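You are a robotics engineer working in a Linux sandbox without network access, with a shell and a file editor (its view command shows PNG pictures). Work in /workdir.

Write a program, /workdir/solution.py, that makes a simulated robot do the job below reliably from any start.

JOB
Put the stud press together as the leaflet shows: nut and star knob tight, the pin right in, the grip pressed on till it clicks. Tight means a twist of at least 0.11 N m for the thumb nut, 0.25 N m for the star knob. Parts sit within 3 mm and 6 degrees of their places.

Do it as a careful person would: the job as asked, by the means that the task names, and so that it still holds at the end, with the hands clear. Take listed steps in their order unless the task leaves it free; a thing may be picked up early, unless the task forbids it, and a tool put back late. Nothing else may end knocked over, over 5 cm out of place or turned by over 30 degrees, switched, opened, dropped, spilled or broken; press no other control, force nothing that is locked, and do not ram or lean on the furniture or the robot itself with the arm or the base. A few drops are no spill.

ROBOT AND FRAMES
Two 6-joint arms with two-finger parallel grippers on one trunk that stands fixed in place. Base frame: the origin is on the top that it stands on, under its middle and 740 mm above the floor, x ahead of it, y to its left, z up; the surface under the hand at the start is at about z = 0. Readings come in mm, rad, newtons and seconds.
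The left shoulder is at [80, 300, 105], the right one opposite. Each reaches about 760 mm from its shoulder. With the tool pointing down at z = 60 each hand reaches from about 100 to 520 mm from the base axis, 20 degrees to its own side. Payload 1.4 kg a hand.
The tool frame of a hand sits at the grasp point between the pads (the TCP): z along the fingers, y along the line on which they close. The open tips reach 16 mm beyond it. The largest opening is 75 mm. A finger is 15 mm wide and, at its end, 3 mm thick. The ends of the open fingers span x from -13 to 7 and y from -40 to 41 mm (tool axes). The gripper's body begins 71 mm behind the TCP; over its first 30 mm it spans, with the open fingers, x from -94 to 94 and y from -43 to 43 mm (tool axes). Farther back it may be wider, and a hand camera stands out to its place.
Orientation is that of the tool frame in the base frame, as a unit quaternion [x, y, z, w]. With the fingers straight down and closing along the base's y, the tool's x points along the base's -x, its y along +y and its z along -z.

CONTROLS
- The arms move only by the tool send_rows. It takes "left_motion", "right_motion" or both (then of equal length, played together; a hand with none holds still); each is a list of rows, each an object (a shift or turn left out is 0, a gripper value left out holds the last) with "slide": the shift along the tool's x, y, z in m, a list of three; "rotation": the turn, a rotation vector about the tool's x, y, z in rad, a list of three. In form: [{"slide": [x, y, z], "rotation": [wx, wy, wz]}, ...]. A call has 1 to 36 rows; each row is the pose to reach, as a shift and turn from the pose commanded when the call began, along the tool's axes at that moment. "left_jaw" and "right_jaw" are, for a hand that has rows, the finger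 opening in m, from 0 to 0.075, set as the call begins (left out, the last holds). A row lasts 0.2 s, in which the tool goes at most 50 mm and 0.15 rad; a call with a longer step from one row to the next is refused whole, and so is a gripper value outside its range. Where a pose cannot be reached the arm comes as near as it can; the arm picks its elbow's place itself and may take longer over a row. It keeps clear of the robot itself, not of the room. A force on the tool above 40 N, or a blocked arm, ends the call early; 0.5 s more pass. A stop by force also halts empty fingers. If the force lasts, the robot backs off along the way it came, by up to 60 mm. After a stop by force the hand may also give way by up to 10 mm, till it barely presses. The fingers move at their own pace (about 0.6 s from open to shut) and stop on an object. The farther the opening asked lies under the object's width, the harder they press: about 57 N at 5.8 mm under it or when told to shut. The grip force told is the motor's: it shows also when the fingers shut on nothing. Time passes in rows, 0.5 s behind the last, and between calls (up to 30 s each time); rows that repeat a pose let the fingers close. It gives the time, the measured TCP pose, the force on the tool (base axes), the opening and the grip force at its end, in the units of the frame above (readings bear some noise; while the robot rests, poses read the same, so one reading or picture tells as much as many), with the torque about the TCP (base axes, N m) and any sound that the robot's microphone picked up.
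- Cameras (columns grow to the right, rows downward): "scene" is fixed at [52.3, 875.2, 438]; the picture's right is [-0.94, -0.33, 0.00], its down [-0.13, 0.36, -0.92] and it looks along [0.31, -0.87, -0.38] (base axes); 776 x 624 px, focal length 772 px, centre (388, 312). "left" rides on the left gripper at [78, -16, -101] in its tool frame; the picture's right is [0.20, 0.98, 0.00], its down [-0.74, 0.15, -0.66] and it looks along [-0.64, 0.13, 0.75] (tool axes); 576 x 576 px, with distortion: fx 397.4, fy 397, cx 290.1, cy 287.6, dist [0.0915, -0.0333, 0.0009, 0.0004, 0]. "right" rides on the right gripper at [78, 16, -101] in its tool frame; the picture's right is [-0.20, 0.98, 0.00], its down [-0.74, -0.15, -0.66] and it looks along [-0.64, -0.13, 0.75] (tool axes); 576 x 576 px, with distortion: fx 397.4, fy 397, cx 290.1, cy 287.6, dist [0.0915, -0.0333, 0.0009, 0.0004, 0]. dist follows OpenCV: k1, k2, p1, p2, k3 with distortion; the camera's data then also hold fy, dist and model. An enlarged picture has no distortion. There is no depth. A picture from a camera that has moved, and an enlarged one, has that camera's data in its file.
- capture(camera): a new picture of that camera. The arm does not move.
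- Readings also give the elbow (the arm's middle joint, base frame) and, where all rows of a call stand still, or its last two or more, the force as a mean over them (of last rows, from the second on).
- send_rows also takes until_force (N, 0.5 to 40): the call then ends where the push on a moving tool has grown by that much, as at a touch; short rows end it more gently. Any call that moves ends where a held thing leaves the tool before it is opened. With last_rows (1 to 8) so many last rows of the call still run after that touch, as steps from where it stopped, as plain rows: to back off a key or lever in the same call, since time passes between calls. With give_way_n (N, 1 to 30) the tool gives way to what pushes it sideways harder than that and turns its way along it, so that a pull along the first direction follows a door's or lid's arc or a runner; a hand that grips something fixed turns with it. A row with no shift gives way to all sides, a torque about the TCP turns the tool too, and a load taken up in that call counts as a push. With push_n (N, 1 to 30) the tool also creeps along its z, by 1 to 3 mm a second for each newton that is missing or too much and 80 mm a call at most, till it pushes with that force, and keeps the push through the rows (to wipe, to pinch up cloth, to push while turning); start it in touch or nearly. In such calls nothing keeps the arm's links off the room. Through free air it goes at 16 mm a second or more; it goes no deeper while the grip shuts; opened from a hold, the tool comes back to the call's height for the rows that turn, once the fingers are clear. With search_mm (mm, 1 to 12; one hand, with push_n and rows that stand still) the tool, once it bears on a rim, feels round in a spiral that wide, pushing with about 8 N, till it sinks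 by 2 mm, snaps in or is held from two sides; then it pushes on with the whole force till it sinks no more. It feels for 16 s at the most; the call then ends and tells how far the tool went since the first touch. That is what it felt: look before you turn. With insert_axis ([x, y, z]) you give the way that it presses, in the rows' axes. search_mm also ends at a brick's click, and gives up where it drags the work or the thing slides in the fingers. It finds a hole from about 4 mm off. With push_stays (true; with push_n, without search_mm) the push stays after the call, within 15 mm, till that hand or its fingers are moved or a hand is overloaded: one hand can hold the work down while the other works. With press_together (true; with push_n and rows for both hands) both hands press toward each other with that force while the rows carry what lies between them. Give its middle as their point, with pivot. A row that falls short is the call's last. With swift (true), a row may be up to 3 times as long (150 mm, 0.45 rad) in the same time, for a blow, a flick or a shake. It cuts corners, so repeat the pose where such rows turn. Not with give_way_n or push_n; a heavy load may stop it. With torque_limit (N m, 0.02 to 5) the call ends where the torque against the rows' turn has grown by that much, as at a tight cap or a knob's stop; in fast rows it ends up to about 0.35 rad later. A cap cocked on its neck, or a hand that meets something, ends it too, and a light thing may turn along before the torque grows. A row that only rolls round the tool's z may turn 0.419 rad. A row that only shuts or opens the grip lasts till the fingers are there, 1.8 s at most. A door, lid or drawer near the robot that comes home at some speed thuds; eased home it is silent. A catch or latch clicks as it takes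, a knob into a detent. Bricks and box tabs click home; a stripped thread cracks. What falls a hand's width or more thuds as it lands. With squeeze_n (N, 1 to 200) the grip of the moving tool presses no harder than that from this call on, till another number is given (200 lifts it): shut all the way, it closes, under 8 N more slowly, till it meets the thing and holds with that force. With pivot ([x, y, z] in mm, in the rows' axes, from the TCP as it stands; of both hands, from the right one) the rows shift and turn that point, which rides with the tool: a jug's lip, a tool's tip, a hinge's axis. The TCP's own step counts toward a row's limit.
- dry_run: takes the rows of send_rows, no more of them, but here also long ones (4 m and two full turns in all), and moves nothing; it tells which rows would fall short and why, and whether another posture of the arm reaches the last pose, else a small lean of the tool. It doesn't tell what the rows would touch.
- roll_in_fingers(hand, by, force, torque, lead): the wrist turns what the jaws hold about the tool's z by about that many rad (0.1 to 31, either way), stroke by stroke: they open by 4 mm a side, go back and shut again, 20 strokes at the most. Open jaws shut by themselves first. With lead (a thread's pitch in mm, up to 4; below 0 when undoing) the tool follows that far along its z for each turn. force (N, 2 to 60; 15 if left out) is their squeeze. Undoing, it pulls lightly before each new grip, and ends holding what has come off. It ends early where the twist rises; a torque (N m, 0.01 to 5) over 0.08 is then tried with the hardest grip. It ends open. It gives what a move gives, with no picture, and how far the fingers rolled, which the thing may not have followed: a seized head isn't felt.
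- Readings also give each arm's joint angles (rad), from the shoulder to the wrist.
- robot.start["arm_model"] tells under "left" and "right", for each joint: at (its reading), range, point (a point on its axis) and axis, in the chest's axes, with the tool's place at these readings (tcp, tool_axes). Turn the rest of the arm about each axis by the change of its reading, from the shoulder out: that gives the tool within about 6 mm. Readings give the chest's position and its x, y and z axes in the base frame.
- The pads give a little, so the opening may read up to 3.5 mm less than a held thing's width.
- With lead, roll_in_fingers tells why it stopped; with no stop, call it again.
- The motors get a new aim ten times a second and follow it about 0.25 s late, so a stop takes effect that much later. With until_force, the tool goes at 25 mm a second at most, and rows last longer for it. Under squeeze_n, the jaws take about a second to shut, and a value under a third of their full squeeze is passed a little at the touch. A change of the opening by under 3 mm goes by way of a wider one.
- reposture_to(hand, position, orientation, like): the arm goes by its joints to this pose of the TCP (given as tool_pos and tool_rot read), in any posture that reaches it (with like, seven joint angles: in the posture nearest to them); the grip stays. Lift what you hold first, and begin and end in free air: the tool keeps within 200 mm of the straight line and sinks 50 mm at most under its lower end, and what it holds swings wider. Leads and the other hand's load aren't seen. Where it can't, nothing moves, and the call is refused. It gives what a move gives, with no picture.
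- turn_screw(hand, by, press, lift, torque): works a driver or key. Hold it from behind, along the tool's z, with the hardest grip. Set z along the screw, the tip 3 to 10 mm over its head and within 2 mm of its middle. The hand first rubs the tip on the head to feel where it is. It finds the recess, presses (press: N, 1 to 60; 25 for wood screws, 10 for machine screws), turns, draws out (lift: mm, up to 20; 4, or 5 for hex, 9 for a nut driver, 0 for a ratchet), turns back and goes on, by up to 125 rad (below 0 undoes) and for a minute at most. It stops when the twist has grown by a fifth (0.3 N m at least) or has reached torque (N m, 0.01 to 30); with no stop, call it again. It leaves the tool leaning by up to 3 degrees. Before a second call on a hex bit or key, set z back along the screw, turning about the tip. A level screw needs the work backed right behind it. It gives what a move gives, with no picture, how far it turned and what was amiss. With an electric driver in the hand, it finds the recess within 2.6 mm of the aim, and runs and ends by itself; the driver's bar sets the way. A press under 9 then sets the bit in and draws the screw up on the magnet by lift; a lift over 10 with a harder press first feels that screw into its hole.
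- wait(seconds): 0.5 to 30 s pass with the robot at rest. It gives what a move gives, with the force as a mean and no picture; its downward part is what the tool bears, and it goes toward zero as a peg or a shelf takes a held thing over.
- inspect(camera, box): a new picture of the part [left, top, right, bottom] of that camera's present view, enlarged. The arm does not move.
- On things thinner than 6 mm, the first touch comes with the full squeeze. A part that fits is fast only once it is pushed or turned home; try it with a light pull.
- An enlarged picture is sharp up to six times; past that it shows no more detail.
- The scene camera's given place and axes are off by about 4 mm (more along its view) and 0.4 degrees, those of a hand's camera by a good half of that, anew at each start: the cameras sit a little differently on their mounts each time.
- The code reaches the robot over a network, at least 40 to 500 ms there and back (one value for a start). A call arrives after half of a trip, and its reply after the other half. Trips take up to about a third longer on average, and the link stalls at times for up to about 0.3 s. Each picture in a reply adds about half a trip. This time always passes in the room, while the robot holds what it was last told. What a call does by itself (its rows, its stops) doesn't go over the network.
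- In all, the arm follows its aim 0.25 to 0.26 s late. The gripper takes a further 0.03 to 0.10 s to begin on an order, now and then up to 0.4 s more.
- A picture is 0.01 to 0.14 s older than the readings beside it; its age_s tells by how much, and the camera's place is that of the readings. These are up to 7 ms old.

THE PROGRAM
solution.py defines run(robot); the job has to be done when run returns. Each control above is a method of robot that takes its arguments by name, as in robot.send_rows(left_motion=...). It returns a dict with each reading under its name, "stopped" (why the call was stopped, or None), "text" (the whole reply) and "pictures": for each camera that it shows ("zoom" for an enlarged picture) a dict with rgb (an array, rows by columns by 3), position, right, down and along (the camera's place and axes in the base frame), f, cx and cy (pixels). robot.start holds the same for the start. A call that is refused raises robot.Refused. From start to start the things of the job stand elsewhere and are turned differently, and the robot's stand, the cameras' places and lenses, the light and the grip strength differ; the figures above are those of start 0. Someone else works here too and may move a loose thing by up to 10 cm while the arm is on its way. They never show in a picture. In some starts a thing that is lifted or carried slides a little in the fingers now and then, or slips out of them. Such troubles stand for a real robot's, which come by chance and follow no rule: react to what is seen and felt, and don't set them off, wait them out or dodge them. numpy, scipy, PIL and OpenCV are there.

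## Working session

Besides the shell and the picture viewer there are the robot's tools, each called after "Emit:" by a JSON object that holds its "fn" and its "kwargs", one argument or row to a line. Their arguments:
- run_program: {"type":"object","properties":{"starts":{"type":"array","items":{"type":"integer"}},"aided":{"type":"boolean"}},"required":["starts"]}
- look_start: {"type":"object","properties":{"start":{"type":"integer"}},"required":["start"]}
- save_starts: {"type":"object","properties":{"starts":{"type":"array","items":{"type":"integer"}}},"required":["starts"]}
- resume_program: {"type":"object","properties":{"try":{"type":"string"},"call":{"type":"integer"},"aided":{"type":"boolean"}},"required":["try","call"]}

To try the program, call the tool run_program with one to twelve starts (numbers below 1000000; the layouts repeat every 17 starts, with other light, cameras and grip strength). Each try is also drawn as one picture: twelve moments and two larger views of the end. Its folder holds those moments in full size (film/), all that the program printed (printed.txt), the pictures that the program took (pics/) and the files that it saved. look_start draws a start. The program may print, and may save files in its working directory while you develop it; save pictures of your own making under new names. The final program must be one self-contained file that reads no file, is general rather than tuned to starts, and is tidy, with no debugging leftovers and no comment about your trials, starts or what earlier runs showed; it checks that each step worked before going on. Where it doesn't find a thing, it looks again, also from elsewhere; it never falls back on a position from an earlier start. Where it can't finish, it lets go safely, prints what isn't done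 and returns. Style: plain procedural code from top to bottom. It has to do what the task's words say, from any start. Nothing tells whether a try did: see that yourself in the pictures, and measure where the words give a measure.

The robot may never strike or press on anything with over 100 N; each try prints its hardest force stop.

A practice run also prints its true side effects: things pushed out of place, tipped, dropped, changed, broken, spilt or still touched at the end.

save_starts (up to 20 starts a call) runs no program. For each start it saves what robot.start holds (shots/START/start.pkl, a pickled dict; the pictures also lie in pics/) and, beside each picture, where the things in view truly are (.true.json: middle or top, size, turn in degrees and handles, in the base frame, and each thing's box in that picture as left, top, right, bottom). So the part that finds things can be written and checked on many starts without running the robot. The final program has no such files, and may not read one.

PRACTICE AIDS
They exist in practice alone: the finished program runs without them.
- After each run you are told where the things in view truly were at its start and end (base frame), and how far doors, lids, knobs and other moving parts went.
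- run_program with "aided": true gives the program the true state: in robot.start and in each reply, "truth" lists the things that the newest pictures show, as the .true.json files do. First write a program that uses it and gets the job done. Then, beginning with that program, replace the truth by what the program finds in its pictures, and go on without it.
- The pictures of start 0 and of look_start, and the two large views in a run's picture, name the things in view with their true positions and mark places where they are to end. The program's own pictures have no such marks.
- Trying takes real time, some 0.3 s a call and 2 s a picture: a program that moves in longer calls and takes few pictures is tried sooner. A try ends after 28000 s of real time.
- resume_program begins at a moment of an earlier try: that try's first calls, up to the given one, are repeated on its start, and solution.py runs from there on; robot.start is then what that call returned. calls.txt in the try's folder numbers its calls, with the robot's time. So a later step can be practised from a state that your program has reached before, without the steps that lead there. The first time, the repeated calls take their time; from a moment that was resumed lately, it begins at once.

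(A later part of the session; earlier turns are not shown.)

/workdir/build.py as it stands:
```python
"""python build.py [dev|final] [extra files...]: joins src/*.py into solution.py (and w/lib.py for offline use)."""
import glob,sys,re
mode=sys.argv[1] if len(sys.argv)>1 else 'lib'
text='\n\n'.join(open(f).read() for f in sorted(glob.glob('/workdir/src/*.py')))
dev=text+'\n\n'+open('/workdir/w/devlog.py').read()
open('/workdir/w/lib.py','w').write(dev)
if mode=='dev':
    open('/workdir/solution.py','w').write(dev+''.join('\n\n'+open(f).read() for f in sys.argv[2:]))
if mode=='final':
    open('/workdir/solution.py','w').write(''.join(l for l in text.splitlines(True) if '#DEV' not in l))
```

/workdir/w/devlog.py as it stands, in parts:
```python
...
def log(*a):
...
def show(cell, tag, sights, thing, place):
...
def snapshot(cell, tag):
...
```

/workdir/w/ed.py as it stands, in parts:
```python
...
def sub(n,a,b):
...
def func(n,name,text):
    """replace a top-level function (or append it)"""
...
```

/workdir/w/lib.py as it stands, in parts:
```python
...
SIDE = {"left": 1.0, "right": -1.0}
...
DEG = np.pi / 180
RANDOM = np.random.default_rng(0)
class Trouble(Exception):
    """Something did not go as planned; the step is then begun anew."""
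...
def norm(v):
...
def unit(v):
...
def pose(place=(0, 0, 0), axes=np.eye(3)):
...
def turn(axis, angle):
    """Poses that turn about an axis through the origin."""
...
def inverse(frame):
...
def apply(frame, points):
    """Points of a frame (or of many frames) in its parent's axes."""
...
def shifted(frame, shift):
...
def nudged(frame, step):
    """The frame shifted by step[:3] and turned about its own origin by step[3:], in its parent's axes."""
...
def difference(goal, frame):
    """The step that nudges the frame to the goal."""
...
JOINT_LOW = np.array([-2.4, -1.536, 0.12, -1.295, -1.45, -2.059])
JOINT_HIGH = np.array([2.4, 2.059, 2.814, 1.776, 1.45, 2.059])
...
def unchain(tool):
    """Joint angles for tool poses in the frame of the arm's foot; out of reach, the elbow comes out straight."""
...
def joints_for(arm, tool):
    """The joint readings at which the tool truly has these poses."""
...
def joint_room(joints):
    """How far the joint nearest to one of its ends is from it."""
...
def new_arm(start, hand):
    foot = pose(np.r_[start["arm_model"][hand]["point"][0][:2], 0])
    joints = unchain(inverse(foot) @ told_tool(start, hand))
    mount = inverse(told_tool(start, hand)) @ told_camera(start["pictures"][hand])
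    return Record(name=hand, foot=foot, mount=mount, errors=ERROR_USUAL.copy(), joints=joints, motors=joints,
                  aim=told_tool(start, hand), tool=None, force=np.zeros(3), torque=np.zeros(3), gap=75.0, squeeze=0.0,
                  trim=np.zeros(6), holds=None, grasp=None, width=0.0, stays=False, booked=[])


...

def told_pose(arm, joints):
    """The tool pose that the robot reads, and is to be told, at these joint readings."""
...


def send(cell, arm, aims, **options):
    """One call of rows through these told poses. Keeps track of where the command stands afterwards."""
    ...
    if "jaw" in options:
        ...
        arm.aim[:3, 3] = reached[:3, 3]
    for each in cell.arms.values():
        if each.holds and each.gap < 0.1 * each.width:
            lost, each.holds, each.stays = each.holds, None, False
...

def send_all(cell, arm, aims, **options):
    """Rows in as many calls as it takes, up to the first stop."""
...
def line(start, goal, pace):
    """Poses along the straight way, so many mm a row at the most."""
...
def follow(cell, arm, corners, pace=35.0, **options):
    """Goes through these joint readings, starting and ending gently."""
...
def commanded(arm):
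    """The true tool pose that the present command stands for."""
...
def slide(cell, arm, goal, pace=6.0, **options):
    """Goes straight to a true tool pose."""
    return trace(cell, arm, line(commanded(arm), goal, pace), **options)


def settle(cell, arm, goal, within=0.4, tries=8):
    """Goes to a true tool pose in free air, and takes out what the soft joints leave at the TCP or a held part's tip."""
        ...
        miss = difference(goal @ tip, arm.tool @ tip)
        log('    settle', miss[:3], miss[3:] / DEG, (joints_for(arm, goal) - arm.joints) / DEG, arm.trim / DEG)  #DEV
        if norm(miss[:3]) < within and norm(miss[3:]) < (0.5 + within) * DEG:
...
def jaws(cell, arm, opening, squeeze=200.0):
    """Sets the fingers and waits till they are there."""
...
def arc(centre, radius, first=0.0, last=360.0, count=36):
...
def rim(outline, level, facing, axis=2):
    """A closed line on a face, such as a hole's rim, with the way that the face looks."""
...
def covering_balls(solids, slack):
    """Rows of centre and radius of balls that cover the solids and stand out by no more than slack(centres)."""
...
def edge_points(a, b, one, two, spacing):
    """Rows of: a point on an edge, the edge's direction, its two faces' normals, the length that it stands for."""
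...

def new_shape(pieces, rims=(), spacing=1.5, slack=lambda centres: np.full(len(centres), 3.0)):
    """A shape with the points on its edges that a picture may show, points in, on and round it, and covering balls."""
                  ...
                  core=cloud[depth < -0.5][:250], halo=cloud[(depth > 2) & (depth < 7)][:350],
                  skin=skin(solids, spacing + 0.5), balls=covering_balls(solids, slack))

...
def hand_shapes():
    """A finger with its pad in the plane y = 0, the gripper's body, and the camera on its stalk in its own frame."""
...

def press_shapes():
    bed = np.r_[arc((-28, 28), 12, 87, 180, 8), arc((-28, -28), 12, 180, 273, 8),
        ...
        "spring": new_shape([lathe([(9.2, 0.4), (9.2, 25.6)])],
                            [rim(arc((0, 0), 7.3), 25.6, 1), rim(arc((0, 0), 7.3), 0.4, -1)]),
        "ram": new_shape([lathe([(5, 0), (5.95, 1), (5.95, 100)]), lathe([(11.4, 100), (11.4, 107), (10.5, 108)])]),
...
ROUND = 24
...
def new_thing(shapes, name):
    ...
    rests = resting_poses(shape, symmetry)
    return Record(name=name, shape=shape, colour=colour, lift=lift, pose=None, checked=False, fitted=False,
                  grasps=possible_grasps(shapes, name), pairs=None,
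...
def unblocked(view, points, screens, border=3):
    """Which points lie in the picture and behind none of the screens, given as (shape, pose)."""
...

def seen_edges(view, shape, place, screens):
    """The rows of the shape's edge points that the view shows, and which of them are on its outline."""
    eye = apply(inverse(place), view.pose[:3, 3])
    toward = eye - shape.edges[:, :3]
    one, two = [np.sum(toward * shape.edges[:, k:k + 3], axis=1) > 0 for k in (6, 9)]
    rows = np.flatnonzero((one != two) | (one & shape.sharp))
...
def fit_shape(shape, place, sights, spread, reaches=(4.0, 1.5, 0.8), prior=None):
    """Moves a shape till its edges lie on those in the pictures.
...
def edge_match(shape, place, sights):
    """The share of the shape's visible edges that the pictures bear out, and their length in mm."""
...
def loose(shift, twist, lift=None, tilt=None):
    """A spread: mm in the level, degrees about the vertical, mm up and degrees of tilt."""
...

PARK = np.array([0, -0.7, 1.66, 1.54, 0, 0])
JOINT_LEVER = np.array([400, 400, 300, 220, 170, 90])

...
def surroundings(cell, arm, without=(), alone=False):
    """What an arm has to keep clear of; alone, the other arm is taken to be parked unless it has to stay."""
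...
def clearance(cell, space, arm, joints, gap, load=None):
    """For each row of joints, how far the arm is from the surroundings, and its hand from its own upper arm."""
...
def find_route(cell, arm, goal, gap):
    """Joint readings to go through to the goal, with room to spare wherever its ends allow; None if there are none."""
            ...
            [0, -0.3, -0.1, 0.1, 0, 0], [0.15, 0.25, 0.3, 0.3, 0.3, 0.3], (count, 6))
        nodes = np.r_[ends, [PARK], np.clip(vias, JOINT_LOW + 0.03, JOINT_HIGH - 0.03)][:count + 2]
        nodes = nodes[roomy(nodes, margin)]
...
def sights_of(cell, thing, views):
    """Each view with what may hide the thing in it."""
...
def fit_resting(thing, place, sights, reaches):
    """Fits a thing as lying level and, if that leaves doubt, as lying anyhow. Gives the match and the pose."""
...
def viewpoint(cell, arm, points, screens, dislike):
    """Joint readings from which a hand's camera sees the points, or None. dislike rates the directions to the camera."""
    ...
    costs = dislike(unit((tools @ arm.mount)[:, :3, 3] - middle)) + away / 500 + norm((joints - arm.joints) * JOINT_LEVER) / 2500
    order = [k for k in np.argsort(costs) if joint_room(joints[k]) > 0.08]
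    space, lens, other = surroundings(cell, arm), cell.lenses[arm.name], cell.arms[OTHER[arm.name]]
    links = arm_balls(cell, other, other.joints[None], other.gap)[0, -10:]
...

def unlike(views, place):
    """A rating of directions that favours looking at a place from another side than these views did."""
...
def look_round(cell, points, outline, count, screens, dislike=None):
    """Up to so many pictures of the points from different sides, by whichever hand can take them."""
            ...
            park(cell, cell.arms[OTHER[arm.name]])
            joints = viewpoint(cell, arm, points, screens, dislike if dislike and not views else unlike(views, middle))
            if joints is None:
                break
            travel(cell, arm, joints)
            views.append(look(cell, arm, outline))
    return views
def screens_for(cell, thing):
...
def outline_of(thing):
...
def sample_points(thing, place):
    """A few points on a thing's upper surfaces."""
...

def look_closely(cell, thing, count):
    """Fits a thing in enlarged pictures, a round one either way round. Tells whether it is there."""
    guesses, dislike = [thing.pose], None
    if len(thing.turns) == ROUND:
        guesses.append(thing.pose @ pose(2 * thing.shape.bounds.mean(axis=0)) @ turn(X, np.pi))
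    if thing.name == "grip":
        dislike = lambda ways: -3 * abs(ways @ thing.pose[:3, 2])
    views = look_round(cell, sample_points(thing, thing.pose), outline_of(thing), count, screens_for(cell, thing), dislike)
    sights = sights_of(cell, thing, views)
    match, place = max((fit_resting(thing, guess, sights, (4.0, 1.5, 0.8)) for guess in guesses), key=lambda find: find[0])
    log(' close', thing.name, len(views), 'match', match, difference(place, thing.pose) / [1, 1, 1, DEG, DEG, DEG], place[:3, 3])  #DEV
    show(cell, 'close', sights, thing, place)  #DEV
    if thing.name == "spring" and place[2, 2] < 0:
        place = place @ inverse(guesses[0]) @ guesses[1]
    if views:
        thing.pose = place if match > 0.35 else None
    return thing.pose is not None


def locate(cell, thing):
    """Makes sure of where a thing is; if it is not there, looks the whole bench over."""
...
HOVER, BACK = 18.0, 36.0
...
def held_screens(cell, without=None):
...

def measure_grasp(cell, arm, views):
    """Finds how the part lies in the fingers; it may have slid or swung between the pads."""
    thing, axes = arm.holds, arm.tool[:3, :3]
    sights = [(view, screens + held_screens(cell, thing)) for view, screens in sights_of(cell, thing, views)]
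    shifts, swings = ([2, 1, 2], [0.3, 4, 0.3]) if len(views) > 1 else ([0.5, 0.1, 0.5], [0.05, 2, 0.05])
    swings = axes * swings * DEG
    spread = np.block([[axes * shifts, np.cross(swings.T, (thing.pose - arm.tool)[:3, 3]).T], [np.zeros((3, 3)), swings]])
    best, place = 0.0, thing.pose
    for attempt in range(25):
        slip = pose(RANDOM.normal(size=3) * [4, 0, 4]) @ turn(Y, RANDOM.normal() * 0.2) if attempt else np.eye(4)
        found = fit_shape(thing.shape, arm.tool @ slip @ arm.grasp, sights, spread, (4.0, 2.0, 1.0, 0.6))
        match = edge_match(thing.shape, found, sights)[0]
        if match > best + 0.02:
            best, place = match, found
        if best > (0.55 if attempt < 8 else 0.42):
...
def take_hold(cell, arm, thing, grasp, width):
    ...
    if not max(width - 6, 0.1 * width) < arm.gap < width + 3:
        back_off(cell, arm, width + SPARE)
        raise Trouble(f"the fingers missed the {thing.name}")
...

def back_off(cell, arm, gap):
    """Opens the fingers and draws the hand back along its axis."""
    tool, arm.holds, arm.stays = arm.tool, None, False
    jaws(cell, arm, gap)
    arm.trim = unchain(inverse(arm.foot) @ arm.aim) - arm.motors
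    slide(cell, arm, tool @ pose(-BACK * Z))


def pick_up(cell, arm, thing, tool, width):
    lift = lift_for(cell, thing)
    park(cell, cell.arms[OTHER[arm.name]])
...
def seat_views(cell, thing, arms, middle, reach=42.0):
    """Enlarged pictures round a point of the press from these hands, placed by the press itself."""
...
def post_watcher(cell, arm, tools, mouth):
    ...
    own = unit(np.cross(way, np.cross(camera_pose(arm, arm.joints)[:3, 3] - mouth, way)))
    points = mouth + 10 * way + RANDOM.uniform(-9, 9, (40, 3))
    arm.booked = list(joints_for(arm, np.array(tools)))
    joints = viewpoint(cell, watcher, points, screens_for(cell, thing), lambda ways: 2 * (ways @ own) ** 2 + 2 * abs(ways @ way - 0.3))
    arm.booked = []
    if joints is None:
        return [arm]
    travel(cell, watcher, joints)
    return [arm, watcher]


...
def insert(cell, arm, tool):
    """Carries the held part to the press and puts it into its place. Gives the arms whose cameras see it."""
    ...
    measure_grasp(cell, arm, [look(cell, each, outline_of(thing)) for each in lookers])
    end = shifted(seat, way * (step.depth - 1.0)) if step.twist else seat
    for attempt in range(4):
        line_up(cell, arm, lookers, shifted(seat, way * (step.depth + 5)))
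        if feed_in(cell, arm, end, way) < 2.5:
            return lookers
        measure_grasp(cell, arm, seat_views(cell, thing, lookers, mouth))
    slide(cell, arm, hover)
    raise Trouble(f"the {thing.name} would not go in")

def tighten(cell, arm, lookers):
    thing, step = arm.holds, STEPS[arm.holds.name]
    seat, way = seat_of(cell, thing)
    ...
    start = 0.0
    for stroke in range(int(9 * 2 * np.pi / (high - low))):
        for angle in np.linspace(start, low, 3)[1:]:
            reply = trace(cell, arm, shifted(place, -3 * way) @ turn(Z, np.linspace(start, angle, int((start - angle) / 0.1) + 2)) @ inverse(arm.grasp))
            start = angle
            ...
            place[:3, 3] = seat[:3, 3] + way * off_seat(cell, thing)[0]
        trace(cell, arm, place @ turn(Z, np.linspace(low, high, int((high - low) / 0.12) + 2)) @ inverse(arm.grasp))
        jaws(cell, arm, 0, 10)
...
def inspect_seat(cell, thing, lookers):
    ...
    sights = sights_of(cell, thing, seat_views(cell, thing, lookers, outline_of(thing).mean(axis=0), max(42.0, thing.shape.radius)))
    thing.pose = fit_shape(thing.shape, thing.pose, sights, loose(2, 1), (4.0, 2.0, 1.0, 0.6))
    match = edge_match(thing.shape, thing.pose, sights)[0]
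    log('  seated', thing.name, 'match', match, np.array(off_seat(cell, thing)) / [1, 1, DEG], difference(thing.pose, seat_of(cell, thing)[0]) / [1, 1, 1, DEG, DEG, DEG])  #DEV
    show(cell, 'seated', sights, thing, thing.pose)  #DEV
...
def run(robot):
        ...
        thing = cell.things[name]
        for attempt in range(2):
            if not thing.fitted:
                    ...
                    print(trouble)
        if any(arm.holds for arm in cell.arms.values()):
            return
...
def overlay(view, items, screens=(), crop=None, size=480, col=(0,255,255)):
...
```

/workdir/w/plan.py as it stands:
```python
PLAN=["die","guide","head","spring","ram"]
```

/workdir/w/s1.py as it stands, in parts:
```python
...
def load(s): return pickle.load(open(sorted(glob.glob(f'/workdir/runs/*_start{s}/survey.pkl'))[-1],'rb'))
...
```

View /workdir/w/m.png

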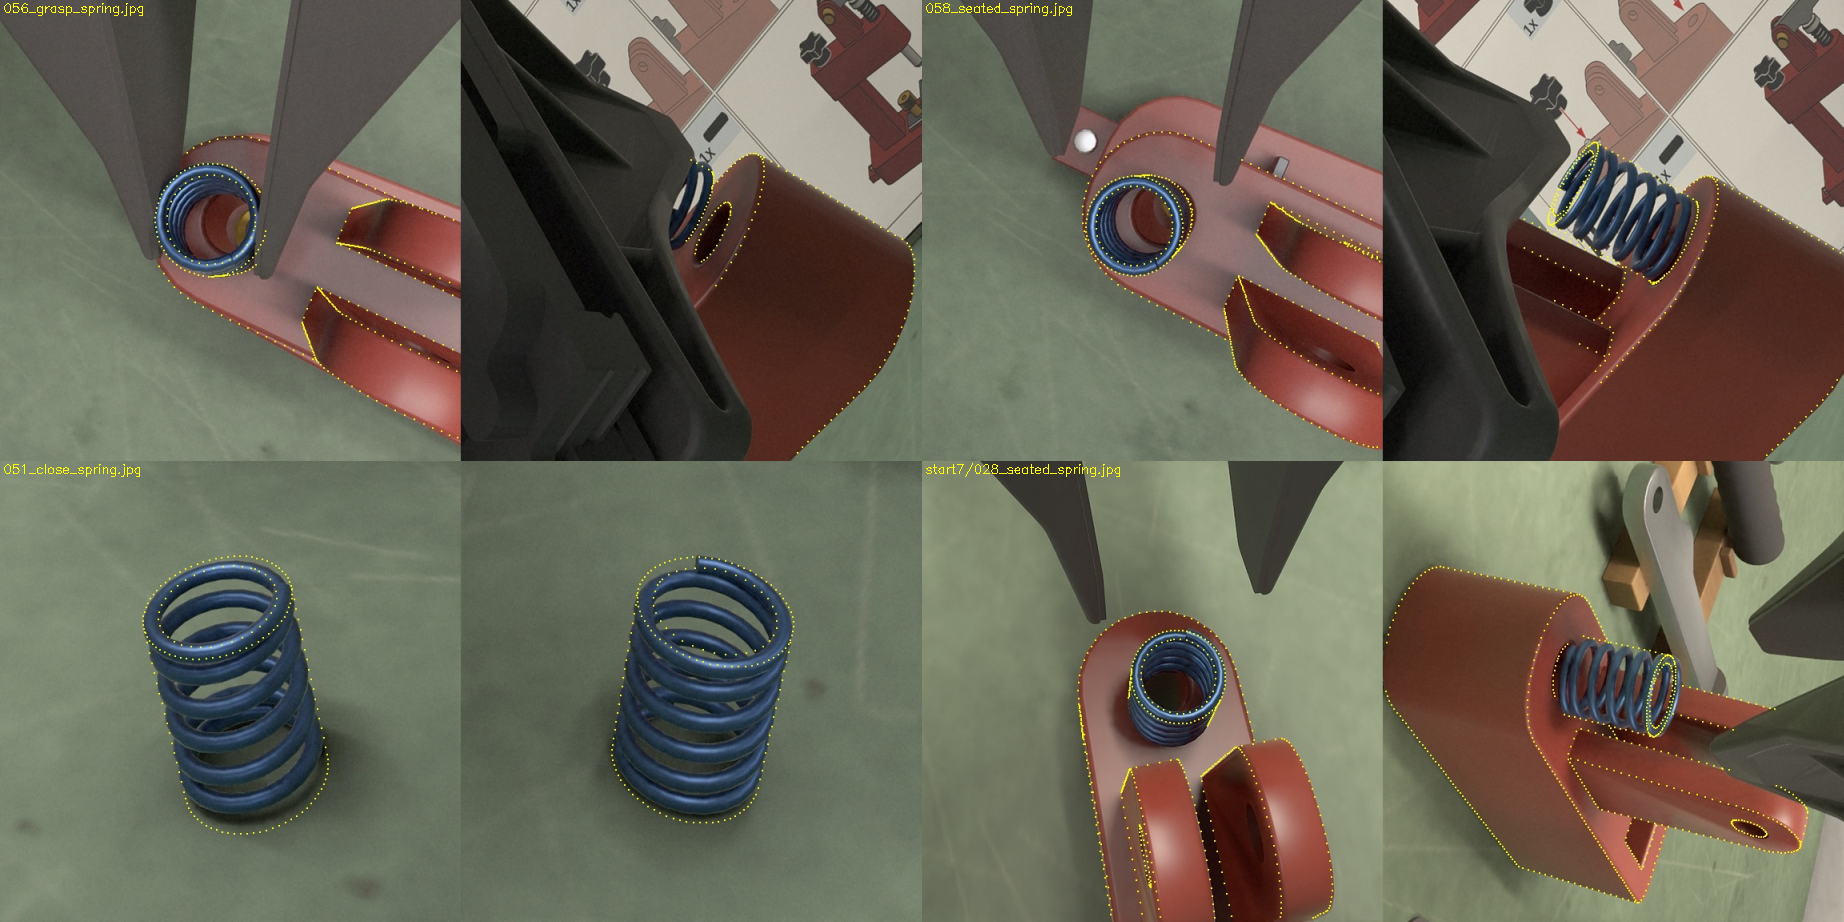

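```bash
cd /workdir && python3 - <<'E'
import sys; sys.path.insert(0,'/workdir/w')
from ed import *
sub(5,"def new_shape(pieces, rims=(), spacing=1.5, slack=lambda centres: np.full(len(centres), 3.0)):","def new_shape(pieces, rims=(), spacing=1.5, slack=lambda centres: np.full(len(centres), 3.0), wire=None):")
sub(5,"balls=covering_balls(solids, slack))","balls=covering_balls(solids, slack), wire=wire)")
sub(6,"def press_shapes():",'''def coil(turns=7.0, end=1.0, end_rise=2.2, radius=8.15, thick=1.1, low=1.1):
    """The spring's wire: points along its middle line, and its radius."""
    along = np.linspace(0, turns, 260)
    heights = np.interp(along, [0, end, turns - end, turns], [low, low + end_rise, 26 - low - end_rise, 26 - low])
    points = np.c_[arc((0, 0), radius, 0, 360 * turns, 259), heights]
    return Record(edges=edge_points(points[:-1], points[1:], points, points, 2.0), radius=thick)


def press_shapes():''')
sub(6,"rim(arc((0, 0), 7.3), 0.4, -1)]),","rim(arc((0, 0), 7.3), 0.4, -1)], wire=coil()),")
sub(7,"def seen_edges(",'''def wire_edges(wire, eye):
    """Rows of edge points on both sides of a coiled wire, but for those that the wire itself hides."""
    side = wire.radius * unit(np.cross(wire.edges[:, 3:6], eye - wire.edges[:, :3]))
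    rows = np.r_[wire.edges, wire.edges] + np.pad(np.r_[side, -side], ((0, 0), (0, 10)))
    ways, middles = rows[:, :3] - eye, wire.edges[:, :3] - eye
    crossed = cdist(unit(ways), unit(middles)) * norm(middles) < 1.05 * wire.radius
    return rows[~(crossed & (norm(middles) < norm(ways)[:, None] - 1.5)).any(axis=1)]


def seen_edges(''')
sub(7,'''    toward = eye - shape.edges[:, :3]
''','''    if shape.wire and view.focal[0] > 3 * norm(eye):
        edges = wire_edges(shape.wire, eye)
        edges = edges[unblocked(view, apply(place, edges[:, :3]), screens)]
        return edges, np.ones(len(edges), bool)
    toward = eye - shape.edges[:, :3]
''')
E
python3 build.py; cd w; cat > off.py <<'E'
from s1 import *
import os
def shapes():
    f='/workdir/w/SH.pkl'
    if os.path.getmtime(f)<max(os.path.getmtime(x) for x in glob.glob('/workdir/src/0[56]*')): pickle.dump({**hand_shapes(),**press_shapes()},open(f,'wb'))
    return pickle.load(open(f,'rb'))
SH=shapes()
def pic(run,n):
    name,before,place,vs=pickle.load(open(glob.glob(f'/workdir/runs/{run}*/{n:03d}.pkl')[0],'rb'))
    for v in vs: v.rgb=cv2.imdecode(v.rgb,1); v.screens=[(SH[a],b) for a,b in v.screens]
    return name,before,place,[(v,v.screens) for v in vs]
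E
cat > c1.py <<'E'
from off import *
S=SH['spring']; data=[]
for run,n in (('007_start0',51),('007_start7',int(glob.glob('../runs/007_start7/*close_spring.jpg')[0].split('/')[-1][:3]))):
    _,_,place,sights=pic(run,n)
    if place[2,2]<0: place=place@pose([0,0,26])@turn(X,np.pi)
    place=pose(place[:3,3]); place[2,3]+=0.7; data.append([place,sights])
place,sights=data[0]; res=[]
for turns in (6,6.5,7,7.5):
  for end,er in ((1,2.2),(.75,1.),(1,1.2)):
    S.wire=coil(turns,end,er)
    f=[fit_shape(S,place@turn(Z,a*DEG),sights,loose(1,30,.7,.03),(1.5,.8)) for a in range(0,360,45)]
    m=[edge_match(S,p,sights)[0] for p in f]; k=np.argmax(m); print(turns,end,er,np.array(m)); res.append((m[k],[turns,end,er,8.15,1.1,1.1],f[k]))
m,P,place=max(res,key=lambda r:r[0]); P=np.array(P)
for it in range(250):
    Q=P+RANDOM.normal(size=6)*[.05,.1,.25,.04,.03,.15]*(RANDOM.random(6)<.4); S.wire=coil(*Q); p=fit_shape(S,place,sights,loose(1,30,.7,.03),(.6,)); mm=edge_match(S,p,sights)[0]
    if mm>m: m,P,place=mm,Q,p
print(m,P,place); S.wire=coil(*P)
cv2.imwrite('m.png',np.hstack([overlay(v,[(S,place)],s,size=700) for v,s in sights]))
E
python3 c1.py
```

```text
6 1 2.2 [0.79 0.65 0.65 0.65 0.65 0.8  0.83 0.85]
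6 0.75 1.0 [0.73 0.65 0.65 0.64 0.65 0.81 0.83 0.81]
6 1 1.2 [0.72 0.65 0.63 0.64 0.63 0.69 0.75 0.75]
6.5 1 2.2 [0.65 0.65 0.67 0.68 0.68 0.68 0.65 0.66]
6.5 0.75 1.0 [0.65 0.63 0.67 0.71 0.71 0.69 0.68 0.66]
6.5 1 1.2 [0.65 0.65 0.66 0.77 0.81 0.79 0.66 0.65]
7 1 2.2 [0.7  0.67 0.64 0.65 0.67 0.7  0.71 0.71]
7 0.75 1.0 [0.7  0.65 0.65 0.66 0.68 0.68 0.7  0.7 ]
7 1 1.2 [0.67 0.68 0.68 0.67 0.67 0.67 0.66 0.66]
7.5 1 2.2 [0.66 0.65 0.69 0.7  0.67 0.68 0.67 0.66]
7.5 0.75 1.0 [0.65 0.65 0.68 0.69 0.7  0.7  0.69 0.68]
7.5 1 1.2 [0.66 0.67 0.69 0.71 0.7  0.7  0.69 0.65]
0.8580039915937367 [5.9  0.97 2.06 8.17 1.06 1.28] [[  0.69   0.72  -0.   324.64]
 [ -0.72   0.69   0.   312.37]
 [  0.     0.     1.     0.05]
 [  0.     0.     0.     1.  ]]
```

View /workdir/w/m.png

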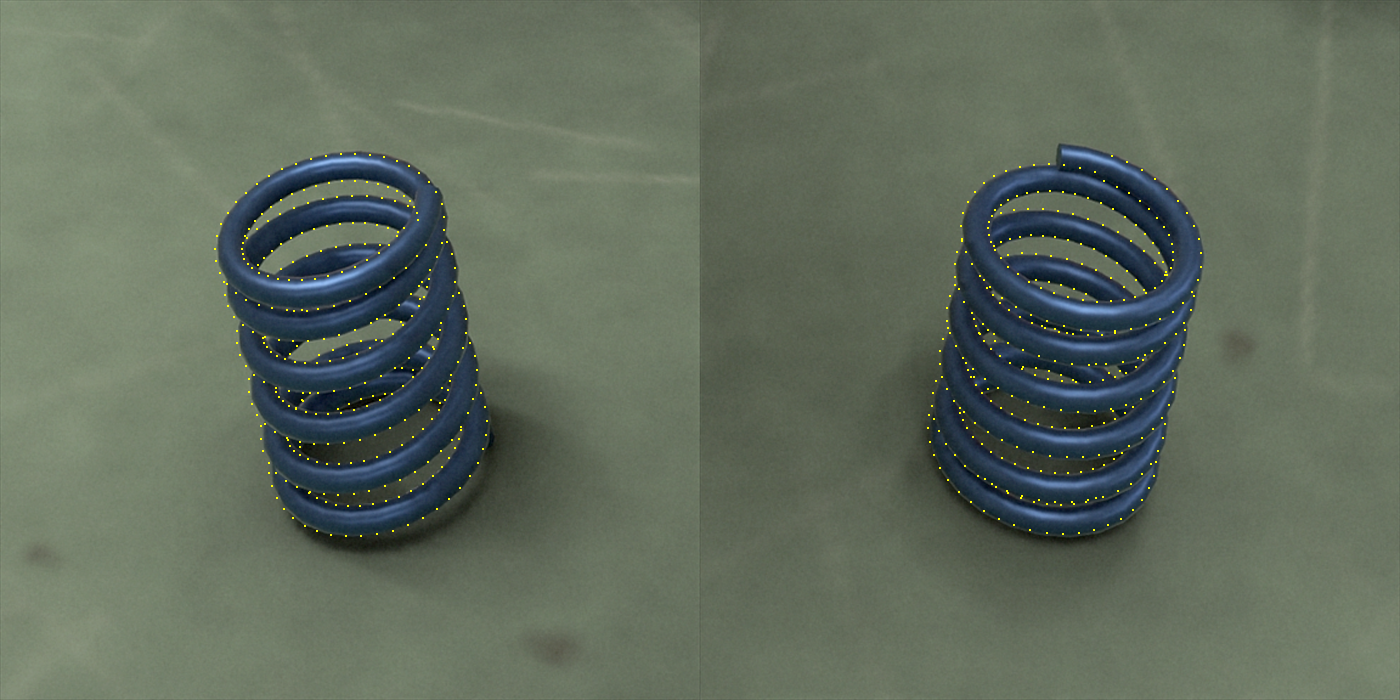

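```bash
cd /workdir && python3 - <<'E'
import sys; sys.path.insert(0,'/workdir/w')
from ed import *
func(6,'coil','''
def coil():
    """The spring's wire: points along its middle line, and its radius."""
    heights = np.interp(np.linspace(0, 6, 217), [0, 1, 5, 6], [1.1, 3.3, 22.7, 24.9])
    points = np.c_[arc((0, 0), 8.2, 0, 6 * 360, 216), heights]
    return Record(edges=edge_points(points[:-1], points[1:], points, points, 2.0), radius=1.07)
''')
E
python3 build.py; grep -n -e SNAP -e TROUBLE -e close runs/007_start7/log.txt | head -14; cd w; cat > t.py <<'E'
from off import *
f=sorted(glob.glob('../runs/007_start7/snap_*'),key=lambda s:int(s.split('_')[-1][:-4]))[4]; print(f)
n,cell=pickle.load(open(f,'rb'))
for a in cell.arms.values():
    sp=surroundings(cell,a); print(a.name,a.joints/DEG,a.tool[:3,3],clearance(cell,sp,a,np.linspace(a.joints,PARK,25),a.gap)); t=time.time(); print(find_route(cell,a,PARK,a.gap),time.time()-t)
E
python3 t.py
```

```text
17:[159]  close base 4 match 0.50 [ 0.38 -0.04  0.82  0.07 -0.18 -0.22] [339.75 -11.38   1.3 ]
19:[160] SNAP before die call 86 t 216.50 cpu 63.46
20:[168]  close die 2 match 0.93 [-0.06  0.09  0.58 -0.01 -0.   -2.76] [287.75 216.46  26.77]
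35:[178] SNAP held die call 104 t 250.00 cpu 65.92
84:[237] SNAP before guide call 154 t 335.10 cpu 75.46
85:[247]  close guide 2 match 0.87 [-0.02 -0.43 -0.19  0.01  0.    0.06] [449.16  62.53  -0.63]
103:[262] SNAP held guide call 179 t 386.70 cpu 78.03
150:[312] SNAP before head call 227 t 460.10 cpu 81.60
151:[330] TROUBLE the left arm has no clear way
152:[333] SNAP before head call 233 t 485.80 cpu 92.43
153:[347] TROUBLE the left arm has no clear way
154:[350] SNAP before spring call 237 t 506.40 cpu 102.68
155:[358]  close spring 2 match 0.69 [-0.49  0.02 -0.67  0.    0.   -7.15] [415.19 -91.42  24.8 ]
170:[373] SNAP held spring call 256 t 546.00 cpu 105.75
../runs/007_start7/snap_227.pkl
left [-74.14   6.03  92.8   57.38 -45.7  -43.75] [239.73  -9.82 116.37] [21.39 14.41 16.63 22.   22.   22.   22.   22.   22.   22.   22.   22.   22.   22.   22.   22.   22.   22.   22.   22.   22.   22.   22.   22.   22.  ]
[[-1.16 -0.11  1.63  1.12 -0.69 -0.75]
 [ 0.   -0.7   1.66  1.54  0.    0.  ]] 0.28557348251342773
right [ 30.12   7.01  95.46  57.1  -27.21 -59.95] [339.42 -94.34  74.91] [19.58 22.   22.   22.   22.   22.   22.   22.   22.   22.   22.   22.   22.   22.   22.   22.   22.   22.   22.   22.   22.   22.   22.   22.   22.  ]
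[[ 0.   -0.7   1.66  1.54  0.    0.  ]] 0.09403085708618164
```

```bash
cd /workdir && python3 - <<'E'
import sys; sys.path.insert(0,'/workdir/w')
from ed import *
sub(3,'''    for each in cell.arms.values():
''','''    record(arm)  #DEV
    for each in cell.arms.values():
''')
sub(3,"def told_pose(","RUN_UP = np.array([0.6, 1.0, 1.0, 0.8, 0.7, 0.7]) * DEG\n\n\ndef told_pose(")
func(3,'trace','''
def trace(cell, arm, joints, **options):
    """Goes through these joint readings, a row each, the command leading by what the joints have been found to need."""
    aims = told_pose(arm, np.clip(joints + arm.trim, JOINT_LOW, JOINT_HIGH))
    return send_all(cell, arm, [*line(arm.aim, aims[0], 12.0), *aims[1:], aims[-1], aims[-1]], **options)
''')
sub(3,"trace(cell, arm, line(commanded(arm), goal, pace), **options)","trace(cell, arm, joints_for(arm, line(commanded(arm), goal, pace)), **options)")
sub(3,"def settle(cell, arm, goal, within=0.4, tries=8):",'''def approach(cell, arm, goal, way):
    """Comes to a true tool pose against the way with a run-up of every joint, so that friction and play repeat."""
    joints = joints_for(arm, shifted(goal, np.outer([10, 7.5, 5, 2.5, 0], way)))
    run = joints[0] - joints[-1]
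    back = joints[-1] + np.where(run > -3e-4, np.maximum(run, RUN_UP), np.minimum(run, -RUN_UP))
    return trace(cell, arm, np.array([joints[0], joints[0], back, back, *joints]))


def relax(arm):
    """Takes the present command as the one that stands for the present pose."""
    arm.trim = unchain(inverse(arm.foot) @ arm.aim) - arm.joints


def settle(cell, arm, goal, within, tries=4):''')
sub(3,"miss[3:] / DEG, (joints_for(arm, goal) - arm.joints) / DEG, arm.trim / DEG)","miss[3:] / DEG)")
sub(2,"stays=False, booked=[])","stays=False, booked=[], came=[PARK])")
sub(2,"PLAY = ","PARK = np.array([0, -0.7, 1.66, 1.54, 0, 0])\nPLAY = ")
sub(8,"PARK = np.array([0, -0.7, 1.66, 1.54, 0, 0])\n","")
sub(8,"np.r_[ends, [PARK], np.clip(","np.r_[ends, [PARK], arm.came[-8:], np.clip(")
func(8,'travel','''
def travel(cell, arm, goal, gap=None, route=None):
    """Takes the arm to these joint readings by a clear way; an empty hand opens to the gap as it goes."""
    route = find_route(cell, arm, goal, max(arm.gap, gap or 0)) if route is None else route
    if route is None:
        raise Trouble(f"the {arm.name} arm has no clear way")
    options = {} if gap is None or abs(gap - arm.gap) < 1.5 else {"jaw": gap}
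    for corner in route:
        arm.came.append(arm.joints)
        reply = follow(cell, arm, np.array([corner]), 25.0 if arm.holds else 38.0, **options)
        if reply["stopped"]:
            raise Trouble(f"the {arm.name} arm was stopped on its way: {reply['stopped']}")
''')
sub(10,"def unlike(",'''def go_and_see(cell, arm, points, screens, dislike):
    """Takes a hand's camera to where it sees the points. Tells whether it got there."""
    for _ in range(2):
        joints = viewpoint(cell, arm, points, screens, dislike)
        route = None if joints is None else find_route(cell, arm, joints, arm.gap)
        if route is not None:
            travel(cell, arm, joints, route=route)
            return True
    return False


def unlike(''')
sub(10,'''            joints = viewpoint(cell, arm, points, screens, dislike if dislike and not views else unlike(views, middle))
            if joints is None:
                break
            travel(cell, arm, joints)
''','''            if not go_and_see(cell, arm, points, screens, dislike if dislike and not views else unlike(views, middle)):
                break
''')
sub(10,"    order = [k for k in np.argsort(costs) if joint_room(joints[k]) > 0.08]\n","    order = np.argsort(costs)\n    order = order[joint_room(joints[order]) > 0.08]\n")
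func(10,'look_closely','''
def look_closely(cell, thing, count):
    """Fits a thing in enlarged pictures, a round one either way round. Tells whether it is there."""
    guesses, dislike = [thing.pose], None
    if len(thing.turns) == ROUND:
        guesses.append(thing.pose @ pose(2 * thing.shape.bounds.mean(axis=0)) @ turn(X, np.pi))
    if thing.shape.wire:
        guesses = max(guesses, key=lambda guess: guess[2, 2]) @ thing.turns[::3]
    if thing.name == "grip":
        dislike = lambda ways: -3 * abs(ways @ thing.pose[:3, 2])
    views = look_round(cell, sample_points(thing, thing.pose), outline_of(thing), count, screens_for(cell, thing), dislike)
    sights = sights_of(cell, thing, views)
    match, place = max((fit_resting(thing, guess, sights, reaches) for guess in guesses
                        for reaches in ((4.0, 1.5, 0.8), (1.5, 0.8))), key=lambda find: find[0])
    log(' close', thing.name, len(views), 'match', match, difference(place, thing.pose) / [1, 1, 1, DEG, DEG, DEG], place[:3, 3])  #DEV
    show(cell, 'close', sights, thing, place)  #DEV
    if views:
        thing.pose, thing.match = place if match > 0.35 else None, match
    return thing.pose is not None
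''')
sub(6,"pose=None, checked=False,","pose=None, match=0.7, checked=False,")
func(7,'refit','''
def refit(thing, sights, spread):
    """Fits a thing near its pose; from other starts too, if it matches worse than it used to. Gives match and pose."""
    best = (0.0, thing.pose)
    for attempt in range(22):
        start = nudged(thing.pose, spread @ RANDOM.normal(size=spread.shape[1]) * max(attempt - 1, 0) ** 0.5 * 0.6)
        place = fit_shape(thing.shape, start, sights, spread, (4.0, 2.0, 1.0, 0.6) if attempt % 2 else (1.5, 1.0, 0.6), thing.pose)
        match = edge_match(thing.shape, place, sights)[0]
        if match > best[0] + 0.01:
            best = (match, place)
        if attempt and best[0] > (0.87 if attempt < 9 else 0.72) * thing.match:
            break
    return best
''')
func(12,'measure_grasp','''
def measure_grasp(cell, arm, views):
    """Finds how the part lies in the fingers; it may have slid or swung between the pads."""
    thing, axes = arm.holds, arm.tool[:3, :3]
    sights = [(view, screens + held_screens(cell, thing)) for view, screens in sights_of(cell, thing, views)]
    shifts, swings = ([2, 1, 2], [0.3, 4, 0.3]) if len(views) > 1 else ([1, 0.1, 1], [0.05, 3, 0.05])
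    swings = axes * swings * DEG
    spread = np.block([[axes * shifts, np.cross(swings.T, (thing.pose - arm.tool)[:3, 3]).T], [np.zeros((3, 3)), swings]])
    match, place = refit(thing, sights, spread)
    log('  grasp', thing.name, len(views), 'match', match, difference(inverse(arm.tool) @ place, arm.grasp) / [1, 1, 1, DEG, DEG, DEG], 'gap', arm.gap)  #DEV
    show(cell, 'grasp', sights, thing, place)  #DEV
    if match > 0.25:
        arm.grasp, thing.pose = inverse(arm.tool) @ place, place
''')
func(12,'back_off','''
def back_off(cell, arm, gap):
    """Takes the strain off the hand, opens the fingers and draws the hand back along its axis."""
    tool = arm.tool
    aim = told_pose(arm, arm.motors)
    send(cell, arm, [*line(arm.aim, aim, 3.0), aim])
    arm.holds, arm.stays, arm.trim = None, False, np.zeros(6)
    jaws(cell, arm, gap)
    slide(cell, arm, tool @ pose(-BACK * Z))
''')
sub(13,'''    joints = viewpoint(cell, watcher, points, screens_for(cell, thing), lambda ways: 2 * (ways @ own) ** 2 + 2 * abs(ways @ way - 0.3))
    arm.booked = []
    if joints is None:
        return [arm]
    travel(cell, watcher, joints)
    return [arm, watcher]
''','''    posted = go_and_see(cell, watcher, points, screens_for(cell, thing), lambda ways: 2 * (ways @ own) ** 2 + 2 * abs(ways @ way - 0.3))
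    arm.booked = []
    return [arm, watcher] if posted else [arm]
''')
sub(13,"points = mouth + 10 * way + RANDOM.uniform(-9, 9, (40, 3))","points = mouth + np.outer(np.linspace(8, HOVER + 14, 40), way) + RANDOM.uniform(-7, 7, (40, 3))")
func(13,'line_up','''
def line_up(cell, arm, lookers, place, way):
    """Brings the held part to a pose just off the press, as the cameras see it, till it comes there truly."""
    for attempt in range(6):
        approach(cell, arm, place @ inverse(arm.grasp), way)
        if attempt % 2:
            measure_grasp(cell, arm, seat_views(cell, arm.holds, lookers, place[:3, 3]))
        miss = difference(place, arm.holds.pose)
        log('   line', miss / [1, 1, 1, DEG, DEG, DEG])  #DEV
        arm.trim += (0.9 if norm(miss[:3]) > 0.8 else 0.7) * (joints_for(arm, place @ inverse(arm.grasp)) - arm.joints)
        if attempt % 2 and norm(miss[:3]) < 0.8 and norm(miss[3:]) < 1.0 * DEG:
            break
''')
func(13,'feed_in','''
def feed_in(cell, arm, seat, way, mouth, scatter):
    """Tries the held part in a mouth so far out from its seat, and feeds it on while it goes. Gives how far it is out."""
    thing = arm.holds
    aside = np.cross(way, RANDOM.normal(size=3)) * scatter
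    level = max(mouth - 3.5, -1.0)
    approach(cell, arm, shifted(seat, way * level + aside) @ inverse(arm.grasp), way)
    while True:
        miss = (thing.pose - seat)[:3, 3] - aside
        out = miss @ way
        log('   feed', level, out, difference(thing.pose, seat) / [1, 1, 1, DEG, DEG, DEG], aside, arm.force)  #DEV
        arm.trim += 0.4 * (joints_for(arm, shifted(arm.tool, out * way - miss)) - arm.joints)
        if level < -0.5 or out > level + (1.8 if out > mouth - 5 else 4.0):
            return out
        level = max(level - (4.0 if out > mouth - 5 else 7.0), -1.5)
        slide(cell, arm, shifted(seat, way * level + aside) @ inverse(arm.grasp), 2.5)
''')
sub(13,'''    end = shifted(seat, way * (step.depth - 1.0)) if step.twist else seat
    for attempt in range(4):
        line_up(cell, arm, lookers, shifted(seat, way * (step.depth + 5)))
        if feed_in(cell, arm, end, way) < 2.5:
            return lookers
        measure_grasp(cell, arm, seat_views(cell, thing, lookers, mouth))
''','''    level = step.depth
    for attempt in range(18):
        if attempt % 3 == 0:
            line_up(cell, arm, lookers, shifted(seat, way * (level + 3.5)), way)
        out = feed_in(cell, arm, seat, way, level, min(0.12 * attempt, 0.7))
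        if out < 1.5 or step.twist:
            return lookers
        level = out + 0.5 if out < level - 6 else level
''')
sub(13,"trace(cell, arm, shifted(place, -3 * way) @ turn(Z, np.linspace(start, angle, int((start - angle) / 0.1) + 2)) @ inverse(arm.grasp))","trace(cell, arm, joints_for(arm, shifted(place, -3 * way) @ turn(Z, np.linspace(start, angle, int((start - angle) / 0.1) + 2)) @ inverse(arm.grasp)))")
sub(13,"trace(cell, arm, place @ turn(Z, np.linspace(low, high, int((high - low) / 0.12) + 2)) @ inverse(arm.grasp))","trace(cell, arm, joints_for(arm, place @ turn(Z, np.linspace(low, high, int((high - low) / 0.12) + 2)) @ inverse(arm.grasp)))")
sub(13,"int(9 * 2 * np.pi / (high - low))","int(3 * 2 * np.pi / (high - low))")
sub(13,'''    thing.pose = fit_shape(thing.shape, thing.pose, sights, loose(2, 1), (4.0, 2.0, 1.0, 0.6))
    match = edge_match(thing.shape, thing.pose, sights)[0]
''','''    match, thing.pose = refit(thing, sights, loose(2, 4, 2, 1))
''')
sub(13,"        tighten(cell, arm, lookers)\n","        snapshot(cell, 'thread ' + thing.name)  #DEV\n        tighten(cell, arm, lookers)\n")
sub(14,"        if any(arm.holds for arm in cell.arms.values()):","        if any(arm.holds for arm in cell.arms.values()) or name == 'head' and not thing.fitted:")
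sub(14,"for attempt in range(2):","for attempt in range(1):")
E
cat >> w/devlog.py <<'E'
def record(arm):
    if _LOG: open('rec.txt','a').write(' '.join(map(str,[SIDE[arm.name],int(arm.holds is not None),*unchain(inverse(arm.foot)@arm.aim),*arm.motors,*arm.force,*arm.torque]))+'\n')
E
echo 'PLAN=["die","guide","nut","head","knob","spring","ram"]' > w/plan.py
python3 build.py dev w/plan.py
```

```text
(no output)
```

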